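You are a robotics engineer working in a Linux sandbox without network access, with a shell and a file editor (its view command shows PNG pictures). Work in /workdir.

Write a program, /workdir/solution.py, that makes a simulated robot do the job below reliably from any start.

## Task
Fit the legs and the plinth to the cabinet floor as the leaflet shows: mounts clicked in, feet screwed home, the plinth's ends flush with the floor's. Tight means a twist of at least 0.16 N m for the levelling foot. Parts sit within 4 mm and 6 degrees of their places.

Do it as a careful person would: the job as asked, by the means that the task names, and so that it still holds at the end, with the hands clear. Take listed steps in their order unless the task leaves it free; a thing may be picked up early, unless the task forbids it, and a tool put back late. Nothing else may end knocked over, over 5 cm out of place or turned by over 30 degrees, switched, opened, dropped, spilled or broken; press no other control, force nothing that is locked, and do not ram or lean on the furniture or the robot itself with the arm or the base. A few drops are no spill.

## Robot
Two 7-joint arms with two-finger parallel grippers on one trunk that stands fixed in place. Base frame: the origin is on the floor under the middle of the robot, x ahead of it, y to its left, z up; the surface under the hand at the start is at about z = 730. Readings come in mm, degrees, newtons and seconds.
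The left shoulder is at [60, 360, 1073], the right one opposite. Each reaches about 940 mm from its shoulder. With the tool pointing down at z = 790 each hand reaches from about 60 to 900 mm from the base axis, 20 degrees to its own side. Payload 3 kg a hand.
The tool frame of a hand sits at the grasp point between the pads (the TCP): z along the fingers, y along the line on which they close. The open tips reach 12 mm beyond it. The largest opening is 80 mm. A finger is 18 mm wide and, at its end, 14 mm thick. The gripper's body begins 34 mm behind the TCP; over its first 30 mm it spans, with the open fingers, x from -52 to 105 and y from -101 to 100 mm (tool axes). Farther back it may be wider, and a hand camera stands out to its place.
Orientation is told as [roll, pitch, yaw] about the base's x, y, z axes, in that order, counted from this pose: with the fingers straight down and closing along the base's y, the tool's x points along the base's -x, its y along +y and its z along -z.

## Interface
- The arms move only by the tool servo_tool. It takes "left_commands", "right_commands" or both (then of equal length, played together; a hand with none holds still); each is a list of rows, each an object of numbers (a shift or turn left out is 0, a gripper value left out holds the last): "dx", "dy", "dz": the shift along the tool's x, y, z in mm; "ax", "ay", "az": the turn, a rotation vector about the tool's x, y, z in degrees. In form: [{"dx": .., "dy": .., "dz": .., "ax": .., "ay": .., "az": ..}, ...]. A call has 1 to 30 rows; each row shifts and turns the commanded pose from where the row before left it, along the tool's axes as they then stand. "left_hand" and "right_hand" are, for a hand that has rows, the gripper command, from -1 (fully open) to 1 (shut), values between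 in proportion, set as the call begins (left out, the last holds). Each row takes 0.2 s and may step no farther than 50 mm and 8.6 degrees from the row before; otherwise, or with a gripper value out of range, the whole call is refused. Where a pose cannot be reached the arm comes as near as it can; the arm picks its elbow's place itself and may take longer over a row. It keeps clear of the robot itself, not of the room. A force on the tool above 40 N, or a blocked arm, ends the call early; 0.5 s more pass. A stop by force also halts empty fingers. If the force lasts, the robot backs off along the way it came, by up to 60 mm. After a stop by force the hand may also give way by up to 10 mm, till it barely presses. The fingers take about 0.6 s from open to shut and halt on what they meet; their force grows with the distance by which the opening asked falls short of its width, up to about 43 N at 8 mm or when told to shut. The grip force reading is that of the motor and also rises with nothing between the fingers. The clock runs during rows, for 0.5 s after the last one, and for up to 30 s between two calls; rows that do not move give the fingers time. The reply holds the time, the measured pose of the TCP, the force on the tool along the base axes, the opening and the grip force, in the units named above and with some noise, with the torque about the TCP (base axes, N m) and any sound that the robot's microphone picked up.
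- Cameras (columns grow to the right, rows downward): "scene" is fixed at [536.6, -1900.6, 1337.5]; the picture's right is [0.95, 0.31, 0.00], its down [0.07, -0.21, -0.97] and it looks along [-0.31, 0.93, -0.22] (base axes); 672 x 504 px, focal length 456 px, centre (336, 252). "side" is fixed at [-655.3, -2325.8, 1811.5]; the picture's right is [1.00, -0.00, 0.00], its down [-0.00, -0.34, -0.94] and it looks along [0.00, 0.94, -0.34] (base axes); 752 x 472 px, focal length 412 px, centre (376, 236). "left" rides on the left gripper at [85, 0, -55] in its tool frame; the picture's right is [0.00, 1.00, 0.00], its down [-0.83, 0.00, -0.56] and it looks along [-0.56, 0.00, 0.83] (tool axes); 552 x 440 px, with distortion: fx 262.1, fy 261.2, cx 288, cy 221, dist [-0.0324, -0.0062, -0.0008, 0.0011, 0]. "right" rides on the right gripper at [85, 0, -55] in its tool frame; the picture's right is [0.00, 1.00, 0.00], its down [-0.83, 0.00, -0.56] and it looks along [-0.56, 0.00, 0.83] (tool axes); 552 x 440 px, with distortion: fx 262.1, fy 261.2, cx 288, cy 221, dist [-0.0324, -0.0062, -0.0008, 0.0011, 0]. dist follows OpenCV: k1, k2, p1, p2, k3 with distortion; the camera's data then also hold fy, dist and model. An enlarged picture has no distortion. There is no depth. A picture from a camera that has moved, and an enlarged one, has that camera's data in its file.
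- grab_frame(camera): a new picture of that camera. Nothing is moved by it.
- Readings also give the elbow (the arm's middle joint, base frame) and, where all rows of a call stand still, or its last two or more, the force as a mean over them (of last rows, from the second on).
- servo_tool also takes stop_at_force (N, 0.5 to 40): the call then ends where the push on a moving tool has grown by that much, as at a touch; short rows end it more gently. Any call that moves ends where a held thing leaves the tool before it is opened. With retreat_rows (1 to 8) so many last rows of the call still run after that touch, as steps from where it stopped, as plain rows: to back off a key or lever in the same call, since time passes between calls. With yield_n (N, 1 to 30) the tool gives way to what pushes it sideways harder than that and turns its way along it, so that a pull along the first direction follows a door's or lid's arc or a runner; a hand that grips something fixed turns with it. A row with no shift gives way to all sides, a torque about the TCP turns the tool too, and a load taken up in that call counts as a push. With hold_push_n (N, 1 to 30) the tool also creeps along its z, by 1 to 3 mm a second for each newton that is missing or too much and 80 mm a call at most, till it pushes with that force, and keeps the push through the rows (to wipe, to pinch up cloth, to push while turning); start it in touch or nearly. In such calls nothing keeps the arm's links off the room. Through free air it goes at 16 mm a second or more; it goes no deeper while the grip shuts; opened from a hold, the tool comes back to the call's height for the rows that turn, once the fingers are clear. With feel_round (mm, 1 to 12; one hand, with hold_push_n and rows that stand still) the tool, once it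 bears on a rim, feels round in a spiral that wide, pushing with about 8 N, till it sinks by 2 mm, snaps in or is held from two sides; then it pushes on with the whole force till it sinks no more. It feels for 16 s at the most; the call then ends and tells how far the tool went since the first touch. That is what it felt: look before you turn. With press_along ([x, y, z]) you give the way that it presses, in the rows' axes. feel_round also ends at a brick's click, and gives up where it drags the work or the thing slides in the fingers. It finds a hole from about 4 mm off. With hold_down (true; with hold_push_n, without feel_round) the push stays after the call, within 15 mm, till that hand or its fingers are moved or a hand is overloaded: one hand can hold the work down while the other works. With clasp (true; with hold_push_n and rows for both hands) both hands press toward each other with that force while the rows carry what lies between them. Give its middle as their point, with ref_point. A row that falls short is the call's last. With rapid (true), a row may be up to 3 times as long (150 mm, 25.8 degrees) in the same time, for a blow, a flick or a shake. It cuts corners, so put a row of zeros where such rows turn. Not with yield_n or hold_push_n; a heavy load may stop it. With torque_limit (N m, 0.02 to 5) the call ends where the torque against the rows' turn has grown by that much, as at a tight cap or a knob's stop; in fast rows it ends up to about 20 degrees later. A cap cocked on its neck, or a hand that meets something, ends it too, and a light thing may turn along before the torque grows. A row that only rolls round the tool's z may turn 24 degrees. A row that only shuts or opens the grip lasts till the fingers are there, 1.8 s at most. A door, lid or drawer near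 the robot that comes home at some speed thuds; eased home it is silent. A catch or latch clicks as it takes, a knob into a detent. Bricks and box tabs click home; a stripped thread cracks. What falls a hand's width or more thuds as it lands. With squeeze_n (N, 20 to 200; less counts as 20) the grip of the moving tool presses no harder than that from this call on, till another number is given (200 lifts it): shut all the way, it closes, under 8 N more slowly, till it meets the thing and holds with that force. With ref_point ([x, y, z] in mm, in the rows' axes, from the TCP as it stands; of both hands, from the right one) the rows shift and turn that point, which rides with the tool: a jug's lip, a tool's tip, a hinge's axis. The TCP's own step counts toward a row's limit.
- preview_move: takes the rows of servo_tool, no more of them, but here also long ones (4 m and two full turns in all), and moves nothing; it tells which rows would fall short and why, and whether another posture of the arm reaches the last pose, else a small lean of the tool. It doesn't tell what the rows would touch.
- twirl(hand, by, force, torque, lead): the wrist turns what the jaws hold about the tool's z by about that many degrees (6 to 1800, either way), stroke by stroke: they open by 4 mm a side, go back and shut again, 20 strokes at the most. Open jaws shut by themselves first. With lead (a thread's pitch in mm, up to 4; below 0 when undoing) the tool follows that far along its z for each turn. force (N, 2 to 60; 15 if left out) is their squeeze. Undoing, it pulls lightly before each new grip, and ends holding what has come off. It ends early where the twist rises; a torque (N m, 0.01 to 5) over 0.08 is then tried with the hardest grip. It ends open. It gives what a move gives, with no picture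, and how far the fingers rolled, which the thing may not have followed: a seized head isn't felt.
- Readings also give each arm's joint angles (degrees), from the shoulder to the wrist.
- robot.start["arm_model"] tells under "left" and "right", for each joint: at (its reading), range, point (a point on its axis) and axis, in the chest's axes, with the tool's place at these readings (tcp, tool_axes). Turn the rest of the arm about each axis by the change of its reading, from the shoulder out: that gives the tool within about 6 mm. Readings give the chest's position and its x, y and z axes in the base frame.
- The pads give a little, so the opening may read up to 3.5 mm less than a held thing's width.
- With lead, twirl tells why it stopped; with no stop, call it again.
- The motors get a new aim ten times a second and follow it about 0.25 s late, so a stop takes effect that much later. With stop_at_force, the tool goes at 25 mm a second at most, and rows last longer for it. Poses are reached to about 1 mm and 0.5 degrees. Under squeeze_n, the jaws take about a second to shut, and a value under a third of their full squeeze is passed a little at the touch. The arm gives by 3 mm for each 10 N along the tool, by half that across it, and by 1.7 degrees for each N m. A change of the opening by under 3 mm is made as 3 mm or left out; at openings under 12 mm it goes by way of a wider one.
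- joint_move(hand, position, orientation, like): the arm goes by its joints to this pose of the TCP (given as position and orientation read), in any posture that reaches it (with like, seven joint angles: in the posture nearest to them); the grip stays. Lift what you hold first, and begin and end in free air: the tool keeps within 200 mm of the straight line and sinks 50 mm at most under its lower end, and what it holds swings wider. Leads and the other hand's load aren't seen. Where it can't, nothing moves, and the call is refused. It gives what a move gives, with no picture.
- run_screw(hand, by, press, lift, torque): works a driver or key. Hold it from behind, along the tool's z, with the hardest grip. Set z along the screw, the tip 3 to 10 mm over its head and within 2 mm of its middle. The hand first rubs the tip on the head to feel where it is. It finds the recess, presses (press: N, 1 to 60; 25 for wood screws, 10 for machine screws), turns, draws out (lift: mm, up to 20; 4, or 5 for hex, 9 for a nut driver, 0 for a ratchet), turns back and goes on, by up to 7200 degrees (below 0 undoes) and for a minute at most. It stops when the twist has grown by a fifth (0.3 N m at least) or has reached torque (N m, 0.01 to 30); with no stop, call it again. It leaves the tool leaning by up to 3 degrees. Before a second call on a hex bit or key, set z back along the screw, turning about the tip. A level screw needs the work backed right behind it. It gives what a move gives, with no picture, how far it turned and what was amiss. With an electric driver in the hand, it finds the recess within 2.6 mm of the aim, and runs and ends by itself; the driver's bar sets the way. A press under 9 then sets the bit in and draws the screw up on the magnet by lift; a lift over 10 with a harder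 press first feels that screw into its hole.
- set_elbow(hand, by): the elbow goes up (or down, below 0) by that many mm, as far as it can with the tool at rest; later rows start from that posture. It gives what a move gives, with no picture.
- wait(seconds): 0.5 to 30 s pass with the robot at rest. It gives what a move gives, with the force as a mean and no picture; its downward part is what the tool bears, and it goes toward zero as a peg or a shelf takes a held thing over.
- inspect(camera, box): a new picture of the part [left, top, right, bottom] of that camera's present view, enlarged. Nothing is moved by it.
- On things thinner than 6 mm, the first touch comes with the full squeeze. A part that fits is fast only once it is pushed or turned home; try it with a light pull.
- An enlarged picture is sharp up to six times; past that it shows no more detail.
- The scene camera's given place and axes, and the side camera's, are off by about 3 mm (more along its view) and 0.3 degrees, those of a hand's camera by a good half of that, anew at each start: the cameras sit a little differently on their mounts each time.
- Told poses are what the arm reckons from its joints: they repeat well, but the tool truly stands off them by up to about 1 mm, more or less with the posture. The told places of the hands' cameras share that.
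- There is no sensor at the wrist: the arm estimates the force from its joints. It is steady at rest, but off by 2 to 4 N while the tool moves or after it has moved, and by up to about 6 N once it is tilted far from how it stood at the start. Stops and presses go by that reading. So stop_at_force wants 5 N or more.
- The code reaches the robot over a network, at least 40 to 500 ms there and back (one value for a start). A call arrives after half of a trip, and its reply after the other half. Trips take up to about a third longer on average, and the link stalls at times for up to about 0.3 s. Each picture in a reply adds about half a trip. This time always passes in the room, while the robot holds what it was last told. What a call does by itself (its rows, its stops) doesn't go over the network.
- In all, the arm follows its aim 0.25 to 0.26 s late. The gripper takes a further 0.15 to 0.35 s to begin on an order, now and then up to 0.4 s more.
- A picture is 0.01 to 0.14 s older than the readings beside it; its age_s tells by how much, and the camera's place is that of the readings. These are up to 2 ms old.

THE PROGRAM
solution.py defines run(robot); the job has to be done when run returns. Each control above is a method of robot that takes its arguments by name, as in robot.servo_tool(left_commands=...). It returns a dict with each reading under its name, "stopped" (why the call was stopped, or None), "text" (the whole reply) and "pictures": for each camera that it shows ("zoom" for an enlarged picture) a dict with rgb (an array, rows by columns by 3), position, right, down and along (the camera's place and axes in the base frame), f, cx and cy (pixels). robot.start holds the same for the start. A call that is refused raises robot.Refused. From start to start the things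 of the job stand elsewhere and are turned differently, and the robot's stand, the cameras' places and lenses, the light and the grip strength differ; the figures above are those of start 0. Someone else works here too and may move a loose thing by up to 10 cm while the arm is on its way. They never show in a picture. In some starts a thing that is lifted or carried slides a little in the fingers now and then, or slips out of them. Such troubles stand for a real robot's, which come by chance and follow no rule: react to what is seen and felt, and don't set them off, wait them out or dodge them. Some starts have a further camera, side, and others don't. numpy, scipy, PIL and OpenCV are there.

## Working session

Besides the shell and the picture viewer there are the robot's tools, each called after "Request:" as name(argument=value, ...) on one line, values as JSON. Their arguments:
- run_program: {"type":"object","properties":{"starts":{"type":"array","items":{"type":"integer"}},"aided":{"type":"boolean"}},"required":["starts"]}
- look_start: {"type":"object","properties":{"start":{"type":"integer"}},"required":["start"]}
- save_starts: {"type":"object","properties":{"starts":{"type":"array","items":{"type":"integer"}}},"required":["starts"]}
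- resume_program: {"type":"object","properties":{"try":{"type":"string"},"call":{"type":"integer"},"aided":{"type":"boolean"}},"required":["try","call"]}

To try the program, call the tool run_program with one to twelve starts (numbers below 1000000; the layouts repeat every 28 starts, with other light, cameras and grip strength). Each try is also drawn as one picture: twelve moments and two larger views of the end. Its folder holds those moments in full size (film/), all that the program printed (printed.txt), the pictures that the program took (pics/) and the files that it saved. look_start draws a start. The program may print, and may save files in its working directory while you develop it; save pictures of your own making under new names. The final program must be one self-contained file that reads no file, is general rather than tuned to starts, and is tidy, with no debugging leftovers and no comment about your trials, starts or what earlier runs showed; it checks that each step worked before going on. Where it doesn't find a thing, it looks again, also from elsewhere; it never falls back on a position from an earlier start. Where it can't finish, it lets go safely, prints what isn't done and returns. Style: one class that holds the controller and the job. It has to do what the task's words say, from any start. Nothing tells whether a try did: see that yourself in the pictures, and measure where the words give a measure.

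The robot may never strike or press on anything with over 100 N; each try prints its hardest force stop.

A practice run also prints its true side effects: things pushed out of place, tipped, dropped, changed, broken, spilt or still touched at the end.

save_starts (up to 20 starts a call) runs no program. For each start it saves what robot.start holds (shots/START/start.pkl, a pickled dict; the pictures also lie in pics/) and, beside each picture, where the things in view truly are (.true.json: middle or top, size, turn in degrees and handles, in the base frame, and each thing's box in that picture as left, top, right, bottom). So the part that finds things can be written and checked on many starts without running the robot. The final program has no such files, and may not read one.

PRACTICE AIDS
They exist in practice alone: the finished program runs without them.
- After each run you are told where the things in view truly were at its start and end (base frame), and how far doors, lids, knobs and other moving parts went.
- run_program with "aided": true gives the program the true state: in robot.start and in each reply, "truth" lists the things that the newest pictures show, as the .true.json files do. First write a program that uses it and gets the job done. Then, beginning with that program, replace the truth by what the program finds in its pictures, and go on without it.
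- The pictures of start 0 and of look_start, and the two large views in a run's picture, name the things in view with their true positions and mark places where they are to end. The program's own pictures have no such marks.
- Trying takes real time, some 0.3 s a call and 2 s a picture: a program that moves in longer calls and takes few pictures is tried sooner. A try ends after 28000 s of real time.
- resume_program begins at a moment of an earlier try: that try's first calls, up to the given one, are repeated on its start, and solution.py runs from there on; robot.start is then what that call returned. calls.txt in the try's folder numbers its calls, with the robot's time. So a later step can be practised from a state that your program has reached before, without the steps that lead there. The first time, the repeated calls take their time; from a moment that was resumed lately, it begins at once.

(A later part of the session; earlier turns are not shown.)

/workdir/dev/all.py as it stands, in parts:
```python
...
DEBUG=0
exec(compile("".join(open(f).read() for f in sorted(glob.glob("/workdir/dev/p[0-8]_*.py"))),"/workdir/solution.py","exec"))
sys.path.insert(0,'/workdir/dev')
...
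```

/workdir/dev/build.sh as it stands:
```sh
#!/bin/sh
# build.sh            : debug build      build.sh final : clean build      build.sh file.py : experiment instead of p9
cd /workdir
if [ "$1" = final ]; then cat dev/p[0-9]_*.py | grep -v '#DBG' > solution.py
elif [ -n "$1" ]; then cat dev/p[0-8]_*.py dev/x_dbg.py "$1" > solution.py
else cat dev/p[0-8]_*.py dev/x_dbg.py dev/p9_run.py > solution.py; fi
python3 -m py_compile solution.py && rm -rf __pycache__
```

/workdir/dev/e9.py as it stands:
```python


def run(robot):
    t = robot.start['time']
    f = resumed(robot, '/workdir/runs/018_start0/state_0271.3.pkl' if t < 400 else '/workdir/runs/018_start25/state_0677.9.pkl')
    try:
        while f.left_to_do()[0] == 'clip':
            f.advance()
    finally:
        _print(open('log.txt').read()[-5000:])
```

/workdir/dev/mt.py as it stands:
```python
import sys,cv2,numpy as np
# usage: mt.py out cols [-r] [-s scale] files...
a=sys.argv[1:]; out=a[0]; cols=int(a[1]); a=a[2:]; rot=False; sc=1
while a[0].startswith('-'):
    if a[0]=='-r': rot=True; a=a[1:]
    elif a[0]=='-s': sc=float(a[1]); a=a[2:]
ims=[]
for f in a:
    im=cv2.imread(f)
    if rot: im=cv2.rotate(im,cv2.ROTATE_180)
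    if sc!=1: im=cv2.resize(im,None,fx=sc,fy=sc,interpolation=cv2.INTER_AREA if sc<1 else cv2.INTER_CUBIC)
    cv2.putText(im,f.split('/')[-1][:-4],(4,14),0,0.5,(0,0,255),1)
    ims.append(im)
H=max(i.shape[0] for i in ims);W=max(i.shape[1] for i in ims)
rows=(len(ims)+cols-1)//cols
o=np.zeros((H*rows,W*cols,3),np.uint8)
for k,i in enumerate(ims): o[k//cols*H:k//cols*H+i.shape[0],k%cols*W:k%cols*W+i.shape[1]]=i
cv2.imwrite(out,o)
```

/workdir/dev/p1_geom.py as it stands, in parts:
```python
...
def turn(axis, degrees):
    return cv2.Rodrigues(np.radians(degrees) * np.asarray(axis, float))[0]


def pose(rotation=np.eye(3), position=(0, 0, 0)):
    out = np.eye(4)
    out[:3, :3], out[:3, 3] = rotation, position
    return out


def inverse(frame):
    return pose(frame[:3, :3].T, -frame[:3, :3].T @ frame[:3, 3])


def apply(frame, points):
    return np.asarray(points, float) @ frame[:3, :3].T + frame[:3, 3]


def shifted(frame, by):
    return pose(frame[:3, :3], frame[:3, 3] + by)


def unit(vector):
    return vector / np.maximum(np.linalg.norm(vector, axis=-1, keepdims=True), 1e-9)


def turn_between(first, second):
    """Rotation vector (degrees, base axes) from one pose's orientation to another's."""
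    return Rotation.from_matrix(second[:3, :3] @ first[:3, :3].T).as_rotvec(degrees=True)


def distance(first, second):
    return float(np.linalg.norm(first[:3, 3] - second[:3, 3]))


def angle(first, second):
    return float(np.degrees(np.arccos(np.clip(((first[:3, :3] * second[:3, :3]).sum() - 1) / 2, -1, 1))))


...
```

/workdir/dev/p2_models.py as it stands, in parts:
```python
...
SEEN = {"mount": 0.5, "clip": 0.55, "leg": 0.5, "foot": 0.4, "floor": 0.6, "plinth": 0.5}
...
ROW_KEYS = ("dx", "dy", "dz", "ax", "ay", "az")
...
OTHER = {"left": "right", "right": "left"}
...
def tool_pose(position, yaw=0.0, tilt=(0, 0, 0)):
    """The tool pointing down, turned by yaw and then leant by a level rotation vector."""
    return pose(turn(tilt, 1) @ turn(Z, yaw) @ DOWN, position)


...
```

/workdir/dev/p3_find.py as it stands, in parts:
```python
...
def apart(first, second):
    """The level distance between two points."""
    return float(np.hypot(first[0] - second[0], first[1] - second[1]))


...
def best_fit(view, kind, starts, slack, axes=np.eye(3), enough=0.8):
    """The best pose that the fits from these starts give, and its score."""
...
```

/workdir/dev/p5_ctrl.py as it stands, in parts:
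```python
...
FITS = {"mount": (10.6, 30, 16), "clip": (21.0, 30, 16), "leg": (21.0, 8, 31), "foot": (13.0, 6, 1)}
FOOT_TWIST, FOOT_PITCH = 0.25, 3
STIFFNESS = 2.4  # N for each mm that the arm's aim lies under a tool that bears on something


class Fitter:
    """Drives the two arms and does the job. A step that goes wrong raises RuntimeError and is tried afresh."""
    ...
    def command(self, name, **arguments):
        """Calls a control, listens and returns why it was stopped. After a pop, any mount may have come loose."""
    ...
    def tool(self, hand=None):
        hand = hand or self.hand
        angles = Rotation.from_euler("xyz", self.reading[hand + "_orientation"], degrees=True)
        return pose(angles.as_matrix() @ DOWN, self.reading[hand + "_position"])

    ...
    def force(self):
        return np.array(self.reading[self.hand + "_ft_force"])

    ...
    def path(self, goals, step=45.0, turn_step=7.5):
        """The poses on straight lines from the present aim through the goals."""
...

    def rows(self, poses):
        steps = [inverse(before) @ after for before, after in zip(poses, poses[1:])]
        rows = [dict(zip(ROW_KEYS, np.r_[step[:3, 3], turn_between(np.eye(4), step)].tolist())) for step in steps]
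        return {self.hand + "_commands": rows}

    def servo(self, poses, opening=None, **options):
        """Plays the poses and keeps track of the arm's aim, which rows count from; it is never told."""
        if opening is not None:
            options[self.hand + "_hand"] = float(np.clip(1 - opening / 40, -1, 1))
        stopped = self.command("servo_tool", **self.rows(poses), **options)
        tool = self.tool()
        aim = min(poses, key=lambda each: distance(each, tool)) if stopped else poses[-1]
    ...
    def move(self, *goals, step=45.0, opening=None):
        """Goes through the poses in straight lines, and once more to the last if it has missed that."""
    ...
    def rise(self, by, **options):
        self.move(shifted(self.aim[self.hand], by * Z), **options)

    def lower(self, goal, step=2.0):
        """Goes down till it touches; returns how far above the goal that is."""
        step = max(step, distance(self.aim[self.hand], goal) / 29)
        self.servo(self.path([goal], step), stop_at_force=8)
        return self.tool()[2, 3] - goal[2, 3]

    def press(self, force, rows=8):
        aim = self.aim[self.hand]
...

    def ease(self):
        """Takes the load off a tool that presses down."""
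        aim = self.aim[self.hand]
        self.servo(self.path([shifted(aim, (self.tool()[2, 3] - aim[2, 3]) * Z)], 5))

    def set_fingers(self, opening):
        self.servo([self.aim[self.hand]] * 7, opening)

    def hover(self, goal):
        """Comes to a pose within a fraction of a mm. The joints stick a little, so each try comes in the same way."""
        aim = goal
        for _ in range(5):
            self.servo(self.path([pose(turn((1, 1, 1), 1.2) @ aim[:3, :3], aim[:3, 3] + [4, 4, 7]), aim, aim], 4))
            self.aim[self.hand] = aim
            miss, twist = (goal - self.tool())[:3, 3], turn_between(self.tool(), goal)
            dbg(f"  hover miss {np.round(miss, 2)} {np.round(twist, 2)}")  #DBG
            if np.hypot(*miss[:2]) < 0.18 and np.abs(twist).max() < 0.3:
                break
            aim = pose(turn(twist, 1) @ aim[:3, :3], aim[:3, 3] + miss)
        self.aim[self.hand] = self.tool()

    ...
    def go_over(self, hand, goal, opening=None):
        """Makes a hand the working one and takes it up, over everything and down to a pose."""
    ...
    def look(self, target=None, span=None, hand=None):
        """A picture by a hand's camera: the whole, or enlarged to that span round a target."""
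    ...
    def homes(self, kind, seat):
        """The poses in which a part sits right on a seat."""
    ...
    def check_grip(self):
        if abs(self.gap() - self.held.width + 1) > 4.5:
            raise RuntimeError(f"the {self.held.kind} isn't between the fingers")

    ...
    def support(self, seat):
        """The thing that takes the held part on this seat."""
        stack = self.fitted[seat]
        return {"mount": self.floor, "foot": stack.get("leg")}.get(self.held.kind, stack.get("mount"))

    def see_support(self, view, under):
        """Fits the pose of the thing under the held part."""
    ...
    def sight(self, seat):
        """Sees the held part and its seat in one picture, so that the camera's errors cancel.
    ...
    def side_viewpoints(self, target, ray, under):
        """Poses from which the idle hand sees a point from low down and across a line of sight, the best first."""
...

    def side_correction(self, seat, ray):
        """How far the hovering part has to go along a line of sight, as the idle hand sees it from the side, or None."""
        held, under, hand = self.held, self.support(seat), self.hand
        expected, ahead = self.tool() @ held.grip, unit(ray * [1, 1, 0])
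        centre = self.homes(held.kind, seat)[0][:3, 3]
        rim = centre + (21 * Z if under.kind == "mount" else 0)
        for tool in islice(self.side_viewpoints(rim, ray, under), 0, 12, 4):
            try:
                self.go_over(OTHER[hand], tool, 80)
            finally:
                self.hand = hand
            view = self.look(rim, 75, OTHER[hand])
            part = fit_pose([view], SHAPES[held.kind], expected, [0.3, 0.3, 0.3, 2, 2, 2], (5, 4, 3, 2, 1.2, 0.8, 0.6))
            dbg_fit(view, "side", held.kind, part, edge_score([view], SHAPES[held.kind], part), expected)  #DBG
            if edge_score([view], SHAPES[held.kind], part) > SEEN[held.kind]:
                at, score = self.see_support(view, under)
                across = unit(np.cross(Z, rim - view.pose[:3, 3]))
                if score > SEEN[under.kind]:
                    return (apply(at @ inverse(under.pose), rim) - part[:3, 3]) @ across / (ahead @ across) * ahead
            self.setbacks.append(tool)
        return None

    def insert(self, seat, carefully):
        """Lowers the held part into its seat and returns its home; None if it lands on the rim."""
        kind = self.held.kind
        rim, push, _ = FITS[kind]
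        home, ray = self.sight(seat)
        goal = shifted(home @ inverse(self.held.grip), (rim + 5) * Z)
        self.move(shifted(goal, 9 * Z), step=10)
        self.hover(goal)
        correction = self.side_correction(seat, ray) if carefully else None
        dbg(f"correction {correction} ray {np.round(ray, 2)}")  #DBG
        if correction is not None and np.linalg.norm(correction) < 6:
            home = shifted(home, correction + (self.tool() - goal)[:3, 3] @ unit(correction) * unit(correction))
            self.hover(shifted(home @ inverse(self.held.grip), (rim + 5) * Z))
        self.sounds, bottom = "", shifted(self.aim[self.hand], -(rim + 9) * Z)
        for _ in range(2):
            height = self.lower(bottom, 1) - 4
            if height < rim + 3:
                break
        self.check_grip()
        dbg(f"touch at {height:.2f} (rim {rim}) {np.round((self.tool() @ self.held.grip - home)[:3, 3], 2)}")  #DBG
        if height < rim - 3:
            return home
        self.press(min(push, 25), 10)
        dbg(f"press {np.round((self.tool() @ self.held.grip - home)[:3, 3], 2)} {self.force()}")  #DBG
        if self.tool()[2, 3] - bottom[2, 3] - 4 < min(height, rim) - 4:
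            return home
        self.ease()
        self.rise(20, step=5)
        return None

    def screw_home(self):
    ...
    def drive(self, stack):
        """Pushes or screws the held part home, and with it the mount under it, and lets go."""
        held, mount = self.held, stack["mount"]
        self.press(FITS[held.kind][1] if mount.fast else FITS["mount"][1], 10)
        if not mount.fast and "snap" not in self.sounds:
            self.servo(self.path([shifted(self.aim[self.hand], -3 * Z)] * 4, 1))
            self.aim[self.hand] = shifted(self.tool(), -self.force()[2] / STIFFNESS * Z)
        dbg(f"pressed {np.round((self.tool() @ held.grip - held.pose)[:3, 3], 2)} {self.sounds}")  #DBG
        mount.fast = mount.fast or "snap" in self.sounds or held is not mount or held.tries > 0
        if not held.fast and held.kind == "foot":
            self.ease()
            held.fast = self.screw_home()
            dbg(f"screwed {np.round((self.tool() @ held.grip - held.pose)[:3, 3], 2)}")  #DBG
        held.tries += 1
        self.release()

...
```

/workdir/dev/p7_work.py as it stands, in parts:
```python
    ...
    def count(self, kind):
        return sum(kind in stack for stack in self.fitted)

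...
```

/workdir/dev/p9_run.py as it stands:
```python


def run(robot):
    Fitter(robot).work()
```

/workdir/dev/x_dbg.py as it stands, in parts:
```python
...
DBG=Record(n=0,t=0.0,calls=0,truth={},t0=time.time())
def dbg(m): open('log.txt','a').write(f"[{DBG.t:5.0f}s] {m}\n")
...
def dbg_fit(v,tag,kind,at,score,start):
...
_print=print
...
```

Request:
resume_program(try="018_start0", call=162, aided=true)

```text
start 0: the program crashed; ended at 504 s after 142 calls; force stops 0; side effects: lg clip2 is still touched; picture: runs/021_start0/film.png
truly, at the start (base frame, mm): cabinet leg middle [787.0, -51.0, 769.0], turned -41.0 degrees; cabinet leg middle [831.0, 137.0, 769.0], turned 18.0 degrees; cabinet leg middle [634.0, -33.0, 769.0], turned 106.0 degrees; cabinet leg middle [891.0, -49.0, 769.0], turned -10.0 degrees; plinth clip middle [471.0, 469.0, 747.0], turned -102.0 degrees; plinth clip middle [392.0, 269.0, 747.0], turned 45.0 degrees; plinth board middle [727.0, 181.0, 778.0], turned -90.0 degrees; leg mount middle [576.0, 581.0, 747.0], turned -27.0 degrees; levelling foot middle [876.0, -164.0, 744.0], turned 160.0 degrees; leg mount middle [403.0, 183.0, 747.0], turned 175.0 degrees; levelling foot middle [357.0, -242.0, 744.0], turned 48.0 degrees; leg mount middle [399.0, 384.0, 747.0], turned -74.0 degrees; levelling foot middle [528.0, -266.0, 744.0], turned -128.0 degrees; leg mount middle [688.0, 608.0, 747.0], turned 121.0 degrees; levelling foot middle [419.0, -105.0, 744.0], turned 150.0 degrees; leg board middle [611.0, -125.0, 740.0], turned -90.0 degrees
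truly, at the end (base frame, mm): cabinet leg middle [787.0, -51.0, 769.0], turned -41.0 degrees; cabinet leg middle [831.0, 137.0, 769.0], turned 18.0 degrees; cabinet leg middle [634.0, -33.0, 769.0], turned 106.0 degrees; cabinet leg middle [891.0, -49.0, 769.0], turned -10.0 degrees; plinth clip middle [533.0, 39.0, 778.0], turned -90.0 degrees; plinth clip middle [536.0, 265.0, 828.0], turned -90.0 degrees; plinth board middle [727.0, 181.0, 778.0], turned -90.0 degrees; leg mount middle [546.0, 264.0, 773.0], turned -90.0 degrees; levelling foot middle [876.0, -164.0, 744.0], turned 160.0 degrees; leg mount middle [546.0, 40.0, 764.0], turned 90.0 degrees; levelling foot middle [357.0, -242.0, 744.0], turned 48.0 degrees; leg mount middle [641.0, 264.0, 773.0], turned 90.0 degrees; levelling foot middle [528.0, -266.0, 744.0], turned -128.0 degrees; leg mount middle [641.0, 40.0, 764.0], turned 90.0 degrees; levelling foot middle [419.0, -105.0, 744.0], turned 150.0 degrees; cabinet floor middle [586.0, 152.0, 754.0], turned -90.0 degrees
 f017 seat mount 0.84 d[2.4, -1.1, -1.2] r[-0.0, 0.2, 0.0]
[  438s]   hover miss [-0.28  0.24 -0.69] [-0.1   0.25  0.31]
[  440s]   hover miss [-0.58 -0.16  0.21] [-0.2  -0.35 -0.3 ]
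[  442s]   hover miss [0.62 0.34 0.01] [ 0.19  0.05 -0.05]
[  444s]   hover miss [-0.58  0.04  0.31] [ 0.19  0.05 -0.05]
[  446s]   hover miss [ 0.22  0.24 -0.59] [-0.1   0.15  0.11]
[  449s]   f018 side clip 0.51 d[-0.3, 1.7, 1.2] r[-0.1, -0.0, -0.3]
[  452s]   f019 side clip 0.63 d[-1.8, -4.1, 0.4] r[0.0, -0.4, -0.1]
[  452s]   f020 seat mount 0.91 d[-0.2, -0.4, 0.4] r[0.0, -0.1, -0.0]
[  452s] correction [-2.17601677  0.06372736  0.        ] ray [ 0.54 -0.02 -0.84]
[  454s]   hover miss [ 0.63 -0.29  0.31] [ 0.09 -0.05  0.04]
[  456s]   hover miss [0.13 0.21 0.01] [-0.2  -0.15 -0.1 ]
[  458s]   hover miss [-0.77 -0.09 -0.09] [-0.1  -0.15  0.01]
[  460s]   hover miss [-0.07  0.01 -0.09] [ 0.29  0.05 -0.04]
[  463s] touch at 21.90 (rim 21.0) [ 0.49  0.31 21.99]
[  465s] press [ 0.32  1.16 21.58] [-6.6 -9.6 25.4]
[  474s]   f021 held clip 0.74 d[0.1, 0.1, -1.4] r[-0.0, 1.3, 0.0]
[  474s]   f022 seat mount 0.62 d[3.2, 0.4, 7.3] r[0.3, 0.2, -0.1]
[  478s]   hover miss [-0.35 -0.02  0.  ] [ 0.02 -0.04 -0.02]
[  480s]   hover miss [0.45 0.08 0.1 ] [-0.07 -0.04  0.07]
[  482s]   hover miss [-0.35 -0.12 -0.1 ] [-0.17 -0.14 -0.05]
[  484s]   hover miss [ 0.35  0.78 -0.4 ] [ 0.13  0.16 -0.1 ]
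[  486s]   hover miss [ 0.25 -0.72  0.3 ] [-0.08 -0.24  0.07]
[  489s]   f023 side clip 0.57 d[-1.1, 1.8, 1.4] r[-0.0, 0.1, 0.0]
[  489s]   f024 seat mount 0.31 d[-0.2, 1.3, 0.7] r[-0.1, 0.1, 0.2]
[  492s]   f025 side clip 0.43 d[-0.4, -1.9, 1.0] r[0.1, -0.1, -0.0]
[  495s]   f026 side clip 0.57 d[-1.1, 0.8, 1.6] r[-0.2, 0.2, -0.0]
[  495s]   f027 seat mount 0.28 d[0.2, -0.7, 0.1] r[0.0, -0.0, 0.0]
[  495s] correction None ray [ 0.54 -0.02 -0.84]
[  497s] touch at 23.70 (rim 21.0) [ 0.3   0.56 23.4 ]
[  500s] press [ 1.4   2.41 22.  ] [-1.3 -6.2 24.2]

Traceback (most recent call last):
  File "solution.py", line 1472, in run
    f.advance()
    ~~~~~~~~~^^
  File "solution.py", line 1401, in advance
    self.fit_part(kind)
    ~~~~~~~~~~~~~^^^^^^
  File "solution.py", line 1361, in fit_part
    raise RuntimeError(f"the {kind} found no way in")
RuntimeError: the clip found no way in
```

```bash
cd /workdir && cut -c1-150 runs/021_start0/log.txt | head -90; python3 dev/mt.py /tmp/m.png 3 -r -s 0.9 runs/021_start0/f00[4-9].jpg
```

```text
[    0s] pick clip [472.0, 468.0, 748.0] lean 0 left yaw -12 tilt 0 z 745.8 cost 2.4 real 0
[  275s]   f001 examine clip 0.93 d[-1.4, 1.0, -0.7] r[-0.1, -0.1, -0.2]
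[  288s]   f002 held clip 0.85 d[-0.5, -0.9, 0.3] r[0.1, 0.0, -0.3]
[  288s]   f003 seat mount 0.88 d[1.3, -2.4, -0.6] r[-0.0, -0.1, -0.0]
[  292s]   hover miss [ 0.08  0.27 -0.31] [ 0.1  -0.11  0.23]
[  294s]   hover miss [-0.22 -0.43 -0.61] [ 0.   -0.01 -0.37]
[  296s]   hover miss [-0.22  0.07  0.79] [0.1  0.29 0.13]
[  298s]   hover miss [ 0.28  0.07 -0.31] [-0.2  -0.31  0.03]
[  300s]   hover miss [-0.42 -0.63  0.29] [-0.1   0.19 -0.07]
[  304s]   f004 side clip 0.84 d[0.8, 1.1, 1.3] r[0.0, 0.1, -0.3]
[  304s]   f005 seat mount 0.93 d[1.2, 2.2, 0.6] r[0.1, 0.0, -0.1]
[  304s] correction [-1.33797711 -0.00691705  0.        ] ray [ 0.46  0.   -0.89]
[  306s]   hover miss [ 0.17 -0.53 -0.61] [0.2  0.09 0.13]
[  308s]   hover miss [-0.23  0.57  0.69] [-0.1  -0.11 -0.07]
[  310s]   hover miss [-0.53 -0.23 -0.81] [-0.2  -0.11 -0.07]
[  312s]   hover miss [-0.23 -0.53  0.19] [ 0.2  -0.21  0.03]
[  314s]   hover miss [ 0.37  0.27 -0.51] [-0.1   0.19 -0.17]
[  316s] touch at 21.40 (rim 21.0) [-0.22 -0.24 21.91]
[  319s] press [ 0.66 -0.57  0.61] [-7.9  6.1 23.7]
[  322s] pressed [ 0.68 -0.54  0.51] 
[  331s]   f006 fitted clip 0.75 d[0.5, -0.2, 0.4] r[-0.1, 1.3, -0.3]
[  331s] pick clip [393.0, 269.0, 747.0] lean 0 right yaw 132 tilt 7 z 745.3 cost 3.9 real 62
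[  341s]   f007 examine clip 0.92 d[-1.4, 0.4, -0.6] r[0.1, 0.0, 2.8]
[  356s]   f008 held clip 0.90 d[-0.9, -0.9, -2.0] r[-0.0, -0.0, 0.8]
[  356s]   f009 seat mount 0.84 d[2.8, -1.5, -1.4] r[0.0, 0.1, -0.0]
[  360s]   hover miss [-0.15  0.72  0.24] [ 0.15 -0.2   0.1 ]
[  362s]   hover miss [ 0.35 -0.38 -0.16] [-0.25  0.1  -0.06]
[  364s]   hover miss [ 0.15  0.52 -0.26] [ 0.15 -0.1  -0.1 ]
[  366s]   hover miss [-0.55 -0.28 -0.46] [ 0.15  0.1  -0.1 ]
[  368s]   hover miss [0.55 0.22 0.44] [-0.05  0.1   0.37]
[  371s]   f010 side clip 0.80 d[-1.5, 2.5, 2.2] r[0.0, -0.0, 0.2]
[  371s]   f011 seat mount 0.94 d[-0.0, -2.4, 0.3] r[-0.0, -0.0, -0.0]
[  371s] correction [-0.84597629  0.00690569  0.        ] ray [ 0.56 -0.   -0.83]
[  373s]   hover miss [ 0.16  0.23 -0.26] [-0.45 -0.19 -0.08]
[  375s]   hover miss [ 0.36  0.03 -0.16] [ 0.15  0.3  -0.  ]
[  377s]   hover miss [-0.64  0.23 -0.06] [ 0.05 -0.1  -0.32]
[  379s]   hover miss [-0.24  0.03  0.54] [-0.15  0.    0.26]
[  381s]   hover miss [ 0.36 -0.07  0.14] [ 0.15 -0.1  -0.  ]
[  384s] touch at 21.10 (rim 21.0) [-0.62  0.23 20.96]
[  386s] press [ 0.38  1.77 20.66] [-3.9 -5.2 25.6]
[  395s]   f012 held clip 0.88 d[0.6, 0.3, 0.5] r[-0.0, 0.0, -0.1]
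[  395s]   f013 seat mount 0.85 d[2.7, -1.1, -1.9] r[-0.1, 0.3, 0.0]
[  399s]   hover miss [0.59 0.17 0.09] [-0.03  0.26  0.01]
[  401s]   hover miss [-0.31  0.37  0.29] [ 0.07 -0.04  0.12]
[  403s]   hover miss [ 0.29  0.07 -0.71] [-0.03 -0.04 -0.19]
[  405s]   hover miss [-0.31 -0.43  0.19] [-0.23  0.06 -0.02]
[  407s]   hover miss [0.39 0.27 0.39] [ 0.27 -0.15  0.05]
[  410s]   f014 side clip 0.79 d[-1.3, 2.1, 2.3] r[-0.0, -0.0, 0.2]
[  410s]   f015 seat mount 0.93 d[0.1, -1.8, 0.5] r[-0.0, -0.0, 0.0]
[  410s] correction [-1.00348381  0.04138456  0.        ] ray [ 0.53 -0.02 -0.85]
[  412s]   hover miss [-0.48  0.4  -0.31] [-0.03  0.06  0.01]
[  414s]   hover miss [ 0.42 -0.4   0.19] [ 0.17 -0.14  0.04]
[  416s]   hover miss [-0.38  0.7  -0.51] [-0.03 -0.04  0.01]
[  418s]   hover miss [-0.08  0.1   0.19] [-0.22  0.36 -0.22]
[  420s]   hover miss [-0.38  0.1  -0.71] [ 0.17 -0.24  0.04]
[  423s] touch at 21.30 (rim 21.0) [1.000e-02 1.500e-01 2.201e+01]
[  426s] press [ 0.71  1.39 21.91] [-4.1 -5.1 25. ]
[  435s]   f016 held clip 0.88 d[-0.1, 0.3, 0.7] r[-0.0, 0.0, -0.1]
[  435s]   f017 seat mount 0.84 d[2.4, -1.1, -1.2] r[-0.0, 0.2, 0.0]
[  438s]   hover miss [-0.28  0.24 -0.69] [-0.1   0.25  0.31]
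[  440s]   hover miss [-0.58 -0.16  0.21] [-0.2  -0.35 -0.3 ]
[  442s]   hover miss [0.62 0.34 0.01] [ 0.19  0.05 -0.05]
[  444s]   hover miss [-0.58  0.04  0.31] [ 0.19  0.05 -0.05]
[  446s]   hover miss [ 0.22  0.24 -0.59] [-0.1   0.15  0.11]
[  449s]   f018 side clip 0.51 d[-0.3, 1.7, 1.2] r[-0.1, -0.0, -0.3]
[  452s]   f019 side clip 0.63 d[-1.8, -4.1, 0.4] r[0.0, -0.4, -0.1]
[  452s]   f020 seat mount 0.91 d[-0.2, -0.4, 0.4] r[0.0, -0.1, -0.0]
[  452s] correction [-2.17601677  0.06372736  0.        ] ray [ 0.54 -0.02 -0.84]
[  454s]   hover miss [ 0.63 -0.29  0.31] [ 0.09 -0.05  0.04]
[  456s]   hover miss [0.13 0.21 0.01] [-0.2  -0.15 -0.1 ]
[  458s]   hover miss [-0.77 -0.09 -0.09] [-0.1  -0.15  0.01]
[  460s]   hover miss [-0.07  0.01 -0.09] [ 0.29  0.05 -0.04]
[  463s] touch at 21.90 (rim 21.0) [ 0.49  0.31 21.99]
[  465s] press [ 0.32  1.16 21.58] [-6.6 -9.6 25.4]
[  474s]   f021 held clip 0.74 d[0.1, 0.1, -1.4] r[-0.0, 1.3, 0.0]
[  474s]   f022 seat mount 0.62 d[3.2, 0.4, 7.3] r[0.3, 0.2, -0.1]
[  478s]   hover miss [-0.35 -0.02  0.  ] [ 0.02 -0.04 -0.02]
[  480s]   hover miss [0.45 0.08 0.1 ] [-0.07 -0.04  0.07]
[  482s]   hover miss [-0.35 -0.12 -0.1 ] [-0.17 -0.14 -0.05]
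[  484s]   hover miss [ 0.35  0.78 -0.4 ] [ 0.13  0.16 -0.1 ]
[  486s]   hover miss [ 0.25 -0.72  0.3 ] [-0.08 -0.24  0.07]
[  489s]   f023 side clip 0.57 d[-1.1, 1.8, 1.4] r[-0.0, 0.1, 0.0]
[  489s]   f024 seat mount 0.31 d[-0.2, 1.3, 0.7] r[-0.1, 0.1, 0.2]
[  492s]   f025 side clip 0.43 d[-0.4, -1.9, 1.0] r[0.1, -0.1, -0.0]
[  495s]   f026 side clip 0.57 d[-1.1, 0.8, 1.6] r[-0.2, 0.2, -0.0]
[  495s]   f027 seat mount 0.28 d[0.2, -0.7, 0.1] r[0.0, -0.0, 0.0]
[  495s] correction None ray [ 0.54 -0.02 -0.84]
[  497s] touch at 23.70 (rim 21.0) [ 0.3   0.56 23.4 ]
[  500s] press [ 1.4   2.41 22.  ] [-1.3 -6.2 24.2]
```

View /tmp/m.png

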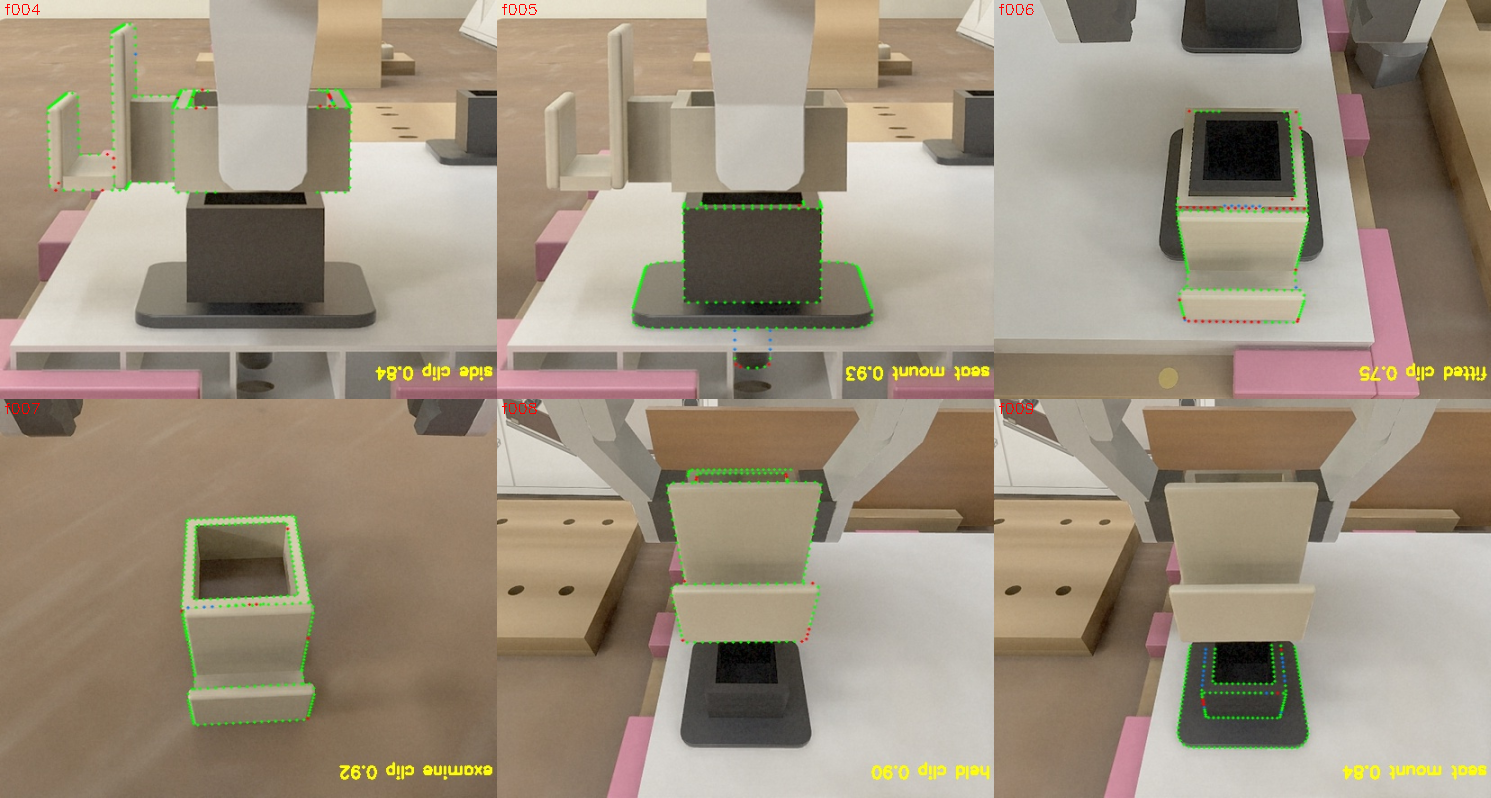

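```bash
cd /workdir && cat > dev/e10.py <<'E'


def run(robot):
    f = Fitter(robot); f.hand = 'left'
    G = tool_pose([549, 38, 900], 0)
    f.move(shifted(G, [0, 0, 60])); f.move(G)
    def raw(*poses, **o):
        f.command('servo_tool', **f.rows([f.aim['left'], *poses]), **o); f.aim['left'] = poses[-1]
        return np.round((f.tool() - G)[:3, 3], 1).tolist()
    def line(a, b, n): return [shifted(G, np.array(a) + (np.array(b) - a) * k / n) for k in range(n + 1)]
    def show(tag, L):
        L = np.array(L); _print(tag, 'sd', L.std(0).round(2), '\n x', *L[:, 0], '\n y', *L[:, 1], '\n z', *L[:, 2])
    show('same', [raw(*line([4, 4, 7], [0, 0, 0], 3), G) for _ in range(8)])
    show('still', [raw(G, G, G) for _ in range(5)])
    show('slow', [raw(*line([2, 2, 3], [0, 0, 0], 12)) for _ in range(8)])
    show('vert', [raw(*line([0, 0, 5], [0, 0, 0], 5)) for _ in range(8)])
    for ax in (X, Y, -Z):
        show('stairs', [raw(shifted(G, 0.15 * k * ax)) for k in [*range(14), *range(14, -1, -1)]])
    show('stop', [(raw(shifted(G, 5 * Z)), raw(*line([0, 0, 5], [0, 0, 0], 5), stop_at_force=8))[1] for _ in range(6)])
E
dev/build.sh dev/e10.py
```

```text
(no output)
```

Request:
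run_program(starts=[0], aided=true)

```text
start 0: the program ran to its end; ended at 148 s after 130 calls; force stops 0; side effects: none; picture: runs/022_start0/film.png
truly, at the start (base frame, mm): cabinet leg middle [787.0, -51.0, 769.0], turned -41.0 degrees; cabinet leg middle [831.0, 137.0, 769.0], turned 18.0 degrees; cabinet leg middle [634.0, -33.0, 769.0], turned 106.0 degrees; cabinet leg middle [891.0, -49.0, 769.0], turned -10.0 degrees; plinth clip middle [471.0, 469.0, 747.0], turned -102.0 degrees; plinth clip middle [392.0, 269.0, 747.0], turned 45.0 degrees; plinth board middle [727.0, 181.0, 778.0], turned -90.0 degrees; leg mount middle [576.0, 581.0, 747.0], turned -27.0 degrees; levelling foot middle [876.0, -164.0, 744.0], turned 160.0 degrees; leg mount middle [403.0, 183.0, 747.0], turned 175.0 degrees; levelling foot middle [357.0, -242.0, 744.0], turned 48.0 degrees; leg mount middle [399.0, 384.0, 747.0], turned -74.0 degrees; levelling foot middle [528.0, -266.0, 744.0], turned -128.0 degrees; leg mount middle [688.0, 608.0, 747.0], turned 121.0 degrees; levelling foot middle [419.0, -105.0, 744.0], turned 150.0 degrees; leg board middle [611.0, -125.0, 740.0], turned -90.0 degrees
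truly, at the end (base frame, mm): cabinet leg middle [787.0, -51.0, 769.0], turned -41.0 degrees; cabinet leg middle [831.0, 137.0, 769.0], turned 18.0 degrees; cabinet leg middle [634.0, -33.0, 769.0], turned 106.0 degrees; cabinet leg middle [891.0, -49.0, 769.0], turned -10.0 degrees; plinth clip middle [471.0, 469.0, 747.0], turned -102.0 degrees; plinth clip middle [392.0, 269.0, 747.0], turned 45.0 degrees; plinth board middle [727.0, 181.0, 778.0], turned -90.0 degrees; leg mount middle [576.0, 581.0, 747.0], turned -27.0 degrees; levelling foot middle [876.0, -164.0, 744.0], turned 160.0 degrees; leg mount middle [403.0, 183.0, 747.0], turned 175.0 degrees; levelling foot middle [357.0, -242.0, 744.0], turned 48.0 degrees; leg mount middle [399.0, 384.0, 747.0], turned -74.0 degrees; levelling foot middle [528.0, -266.0, 744.0], turned -128.0 degrees; leg mount middle [688.0, 608.0, 747.0], turned 121.0 degrees; levelling foot middle [419.0, -105.0, 744.0], turned 150.0 degrees; cabinet floor middle [586.0, 150.0, 747.0], turned -90.0 degrees
same sd [0.32 0.27 0.37] 
 x 0.3 -0.1 0.3 0.5 0.2 0.7 0.8 0.9 
 y 0.3 0.0 0.4 0.8 0.5 0.6 0.6 0.9 
 z 0.5 0.3 0.4 0.4 0.7 0.3 1.2 1.3
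still sd [0. 0. 0.] 
 x 0.9 0.9 0.9 0.9 0.9 
 y 0.9 0.9 0.9 0.9 0.9 
 z 1.3 1.3 1.3 1.3 1.3
slow sd [1.01 0.9  1.5 ] 
 x 0.8 -0.3 0.0 -0.9 -0.9 -1.7 -1.7 -2.6 
 y 0.8 -0.3 -0.3 -1.0 -1.0 -2.0 -1.6 -2.0 
 z 1.2 2.0 2.6 3.7 3.7 4.8 5.0 5.9
vert sd [0.07 0.1  0.32] 
 x -2.3 -2.3 -2.2 -2.2 -2.2 -2.1 -2.1 -2.2 
 y -2.3 -2.4 -2.3 -2.4 -2.5 -2.4 -2.5 -2.6 
 z 5.8 5.2 5.4 4.8 5.5 4.8 5.1 5.3
stairs sd [0.54 0.16 0.13] 
 x -2.1 -2.1 -2.2 -2.1 -2.1 -2.1 -2.1 -1.0 -1.0 -1.0 -1.0 -1.0 -1.0 -1.0 -1.0 -1.0 -1.0 -1.0 -1.0 -1.0 -1.0 -1.0 -1.0 -1.0 -2.1 -2.0 -2.1 -2.1 -2.1 
 y -2.6 -2.6 -2.6 -2.6 -2.6 -2.6 -2.6 -2.2 -2.3 -2.3 -2.3 -2.3 -2.3 -2.3 -2.3 -2.3 -2.3 -2.3 -2.3 -2.3 -2.3 -2.3 -2.3 -2.3 -2.7 -2.6 -2.6 -2.6 -2.6 
 z 5.5 5.5 5.5 5.5 5.5 5.5 5.5 5.8 5.8 5.8 5.8 5.8 5.8 5.8 5.8 5.8 5.8 5.8 5.8 5.8 5.8 5.8 5.8 5.8 5.8 5.8 5.8 5.8 5.8
stairs sd [0.23 0.52 0.09] 
 x -2.0 -2.0 -2.1 -2.1 -2.2 -2.2 -2.2 -2.2 -2.2 -2.2 -2.2 -2.2 -2.7 -2.7 -2.7 -2.7 -2.7 -2.7 -2.7 -2.5 -2.5 -2.5 -2.5 -2.5 -2.5 -2.5 -2.5 -2.5 -2.2 
 y -2.6 -2.6 -2.6 -1.6 -1.7 -1.7 -1.7 -1.7 -1.7 -1.7 -1.7 -1.7 -0.8 -0.9 -0.9 -0.9 -0.9 -0.9 -0.9 -1.7 -1.6 -1.6 -1.6 -1.6 -1.6 -1.6 -1.6 -1.6 -2.7 
 z 5.8 5.8 5.8 5.7 5.7 5.7 5.7 5.7 5.7 5.7 5.7 5.7 5.9 5.9 5.9 5.9 5.9 5.9 5.9 5.7 5.7 5.7 5.7 5.7 5.7 5.7 5.7 5.7 5.7
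stairs sd [0.12 0.11 0.68] 
 x -2.2 -2.2 -2.2 -2.2 -2.2 -2.2 -2.2 -2.2 -2.2 -2.2 -2.2 -2.2 -2.2 -2.0 -2.0 -2.0 -2.0 -2.0 -2.1 -2.1 -2.1 -2.0 -2.1 -2.1 -2.1 -2.1 -1.8 -1.9 -1.8 
 y -2.6 -2.6 -2.6 -2.6 -2.6 -2.8 -2.8 -2.8 -2.8 -2.8 -2.8 -2.8 -2.8 -2.8 -2.8 -2.8 -2.8 -2.8 -2.6 -2.6 -2.6 -2.6 -2.6 -2.6 -2.6 -2.6 -2.9 -2.9 -2.9 
 z 5.7 5.7 5.7 5.7 5.7 4.7 4.8 4.8 4.8 4.8 4.8 4.8 4.8 3.5 3.6 3.6 3.6 3.6 4.9 4.8 4.8 4.8 4.8 4.8 4.8 4.8 5.7 5.6 5.6
stop sd [0.07 0.12 0.23] 
 x -2.2 -2.2 -2.4 -2.3 -2.2 -2.3 
 y -2.6 -2.6 -2.7 -2.6 -2.4 -2.8 
 z 5.9 5.3 5.2 5.3 5.5 5.4
```

```bash
cd /workdir && sed -n '3,4p' runs/022_start0/calls.txt | cut -c1-400; python3 - <<'E'
import re
p='dev/p5_ctrl.py'; s=open(p).read()
def rep(a,b,cnt=1):
    global s
    assert s.count(a)>=1,a
    s=s.replace(a,b) if cnt==0 else s.replace(a,b,cnt)
def repdef(name,new):
    global s
    m=re.search(r'    def '+name+r'\(.*?(?=\n    def |\n    # -----|\Z)',s,re.S); assert m,name
    s=s[:m.start()]+new.strip('\n')+'\n'+s[m.end():]
open('/tmp/ed.py','w').write('''
import re
class Ed:
    def __init__(s,p): s.p='/workdir/dev/'+p; s.s=open(s.p).read()
    def rep(s,a,b,all=False):
        assert s.s.count(a)>=1,a
        assert all or s.s.count(a)==1,('many',a)
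        s.s=s.s.replace(a,b); s.save()
    def method(s,name,new):
        m=re.search(r'    def '+name+r'\\(.*?(?=\\n    def |\\n    # -----|\\Z)',s.s,re.S); assert m,name
        s.s=s.s[:m.start()]+(new.strip('\\n')+'\\n' if new else '')+s.s[m.end()+(0 if new else 1):]; s.save()
    def func(s,name,new):
        m=re.search(r'^def '+name+r'\\(.*?(?=\\n\\n\\n|\\Z)',s.s,re.S|re.M); assert m,name
        s.s=s.s[:m.start()]+new.strip('\\n')+s.s[m.end():]; s.save()
    def save(s): open(s.p,'w').write(s.s)
''')
E
cp /tmp/ed.py dev/ed.py; python3 - <<'E'
import sys; sys.path.insert(0,'/workdir/dev')
from ed import Ed
e=Ed('p5_ctrl.py')
e.method('rows','''
    def rows(self, poses):
        """The steps from pose to pose. They are taken to a tenth only, so each makes up for the rounding of the last."""
        rows, at = [], poses[0]
        for goal in poses[1:]:
            step = inverse(at) @ goal
            values = np.round(np.r_[step[:3, 3], turn_between(np.eye(4), step)], 1)
            rows.append(dict(zip(ROW_KEYS, values.tolist())))
            at = at @ pose(turn(values[3:], 1), values[:3])
        return {self.hand + "_commands": rows}
''')
e.method('servo','''
    def servo(self, poses, opening=None, touching=False, **options):
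        """Plays the poses and keeps track of the arm's aim, which rows count from; it is never told."""
        if opening is not None:
            options[self.hand + "_hand"] = float(np.clip(1 - opening / 40, -1, 1))
        stopped = self.command("servo_tool", **self.rows(poses), **options)
        tool = self.tool()
        aim = min(poses, key=lambda each: distance(each, tool)) if stopped else poses[-1]
        miss, twist = (tool - aim)[:3, 3], turn_between(aim, tool)
        way = unit((poses[-1] - poses[-2])[:3, 3])
        if stopped or "hold_push_n" in options:
            sunk = self.force()[2] / STIFFNESS if self.force()[2] > 5 else 0
            aim = shifted(aim, miss * (np.abs(miss) > [4, 4, 0]) - sunk * Z)
        elif not touching and (way.any() or distance(aim, tool) > 1.5):
            turning = angle(poses[-2], poses[-1]) > 0.1 and angle(aim, tool) < 0.7
            aim = pose(turn(twist, not turning) @ aim[:3, :3], aim[:3, 3] + miss - np.clip(miss @ way, -LAG, 0) * way)
        self.aim[self.hand] = aim
        return stopped
''')
e.method('lower','''
    def lower(self, goal, step=2.0):
        """Goes down till it touches; returns how far above the goal that is."""
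        step = max(step, distance(self.aim[self.hand], goal) / 29)
        self.servo(self.path([goal], step), touching=True, stop_at_force=8)
        return self.tool()[2, 3] - goal[2, 3]
''')
e.method('press','''
    def bear_down(self, force, gap=0.0):
        """Closes a gap and loads the tool. The joints give outward under a load, so the aim goes inward as it sinks."""
        touch = shifted(self.aim[self.hand], -gap * Z)
        inward = unit((self.shoulder[self.hand] - touch[:3, 3]) * [1, 1, 0])
        loaded = shifted(touch, min(force, 22) * (SPREAD * inward - Z / STIFFNESS))
        self.servo(self.path([touch, loaded, loaded], 1.2), touching=True)

    def press(self, force, rows=8):
        aim = self.aim[self.hand]
        self.servo([aim] * (rows + 1), hold_push_n=force, press_along=(-aim[2, :3]).tolist())
''')
e.method('ease','''
    def ease(self):
        """Takes the load off the tool."""
        self.servo(self.path([pose(self.aim[self.hand][:3, :3], self.tool()[:3, 3])], 5), touching=True)
''')
e.method('hover','''
    def hover(self, goal):
        """Comes straight down to a pose, which leaves hardly any error sideways."""
        for _ in range(4):
            self.move(shifted(goal, 4 * Z), goal, step=3)
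            dbg(f"  hover miss {np.round((goal - self.tool())[:3, 3], 2)} {np.round(turn_between(self.tool(), goal), 2)}")  #DBG
            if apart(goal[:3, 3], self.tool()[:3, 3]) < 0.16 and angle(goal, self.tool()) < 0.25:
                break
''')
e.rep('''STIFFNESS = 2.4  # N for each mm that the arm's aim lies under a tool that bears on something
''','''STIFFNESS = 2.4  # N for each mm that the arm's aim lies under a tool that bears on something
SPREAD = 0.11  # mm that the tool gives away from the shoulder for each N that it presses down with
LAG = 1.1  # mm by which the tool may stop short of its aim, along the way it came
''')
e.method('side_correction','''
    def see_from_side(self, seat, ray):
        """The way from the hovering part to its seat's rim, along a line of sight and down, by the idle hand's camera."""
        held, under, hand = self.held, self.support(seat), self.hand
        expected, ahead = self.tool() @ held.grip, unit(ray * [1, 1, 0])
        home = self.homes(held.kind, seat)[0][:3, 3]
        rim = home + (21 * Z if under.kind == "mount" else 0)
        for tool in islice(self.side_viewpoints(rim, ray, under), 0, 12, 4):
            try:
                self.go_over(OTHER[hand], tool, 80)
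            finally:
                self.hand = hand
            view = self.look(rim, 75, OTHER[hand])
            part, score = best_fit(view, held.kind, [expected], [0.3, 0.3, 0.3, 2, 2, 2])
            dbg_fit(view, "side", held.kind, part, score, expected)  #DBG
            if score > SEEN[held.kind]:
                at, score = self.see_support(view, under)
                way = apply(at @ inverse(under.pose), rim) - part[:3, 3] + (home - rim) + FITS[held.kind][0] * Z
                if score > SEEN[under.kind]:
                    along, down, _ = np.linalg.solve(np.c_[ahead, -Z, rim - view.pose[:3, 3]], way)
                    return along * ahead, down
            self.setbacks.append(tool)
        raise RuntimeError(f"the {held.kind} and its seat weren't seen from the side")
''')
e.method('insert','''
    def insert(self, seat, carefully):
        """Lowers the held part into its seat and returns its home; None if it lands on the rim."""
        kind = self.held.kind
        rim, push, _ = FITS[kind]
        home, ray = self.sight(seat)
        goal = shifted(home @ inverse(self.held.grip), (rim + 5) * Z)
        self.move(shifted(goal, 9 * Z), step=10)
        self.hover(goal)
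        self.sounds = ""
        if carefully:
            aside, gap = self.see_from_side(seat, ray)
            dbg(f"correction {np.round(aside, 2)} gap {gap:.2f}")  #DBG
            home = shifted(home, aside + (self.tool()[2, 3] - gap - goal[2, 3] + 5) * Z)
            goal = shifted(home @ inverse(self.held.grip), (rim + 5) * Z)
            self.hover(goal)
        if kind == "clip":
            self.bear_down(push, 5)
            dbg(f"bear {np.round((self.tool() @ self.held.grip - home)[:3, 3], 2)} {self.force()}")  #DBG
            self.press(push)
        else:
            any(self.lower(shifted(goal, -(rim + 9) * Z), 1) < rim + 7 for _ in range(2))
        self.check_grip()
        dbg(f"in {np.round((self.tool() @ self.held.grip - home)[:3, 3], 2)} (rim {rim}) {self.force()}")  #DBG
        if self.tool()[2, 3] < goal[2, 3] - 8.5:
            return home
        self.ease()
        self.rise(20, step=5)
        return None
''')
e.rep('''        self.press(FITS[held.kind][1] if mount.fast else FITS["mount"][1], 10)
''','''        push = FITS[held.kind][1] if mount.fast else FITS["mount"][1]
        if self.force()[2] < 10:
            self.bear_down(push)
        self.press(push, 10)
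''')
e.rep('''            self.servo(self.path([shifted(self.aim[self.hand], -3 * Z)] * 4, 1))
            self.aim[self.hand] = shifted(self.tool(), -self.force()[2] / STIFFNESS * Z)
''','''            self.servo(self.path([shifted(self.aim[self.hand], -3 * Z)] * 4, 1), touching=True)
''')
e.rep('''        dbg(f"pressed {np.round((self.tool() @ held.grip - held.pose)[:3, 3], 2)} {self.sounds}")  #DBG''','''        dbg(f"pressed {np.round((self.tool() @ held.grip - held.pose)[:3, 3], 2)} {self.force()} {self.sounds}")  #DBG''')
e.rep('''        self.servo([self.aim[self.hand]] * 7, opening)''','''        self.servo([self.aim[self.hand]] * 7, opening, touching=True)''')
E
dev/build.sh dev/e9.py
```

```text
3 4.6 s servo_tool
4 6.2 s servo_tool
```

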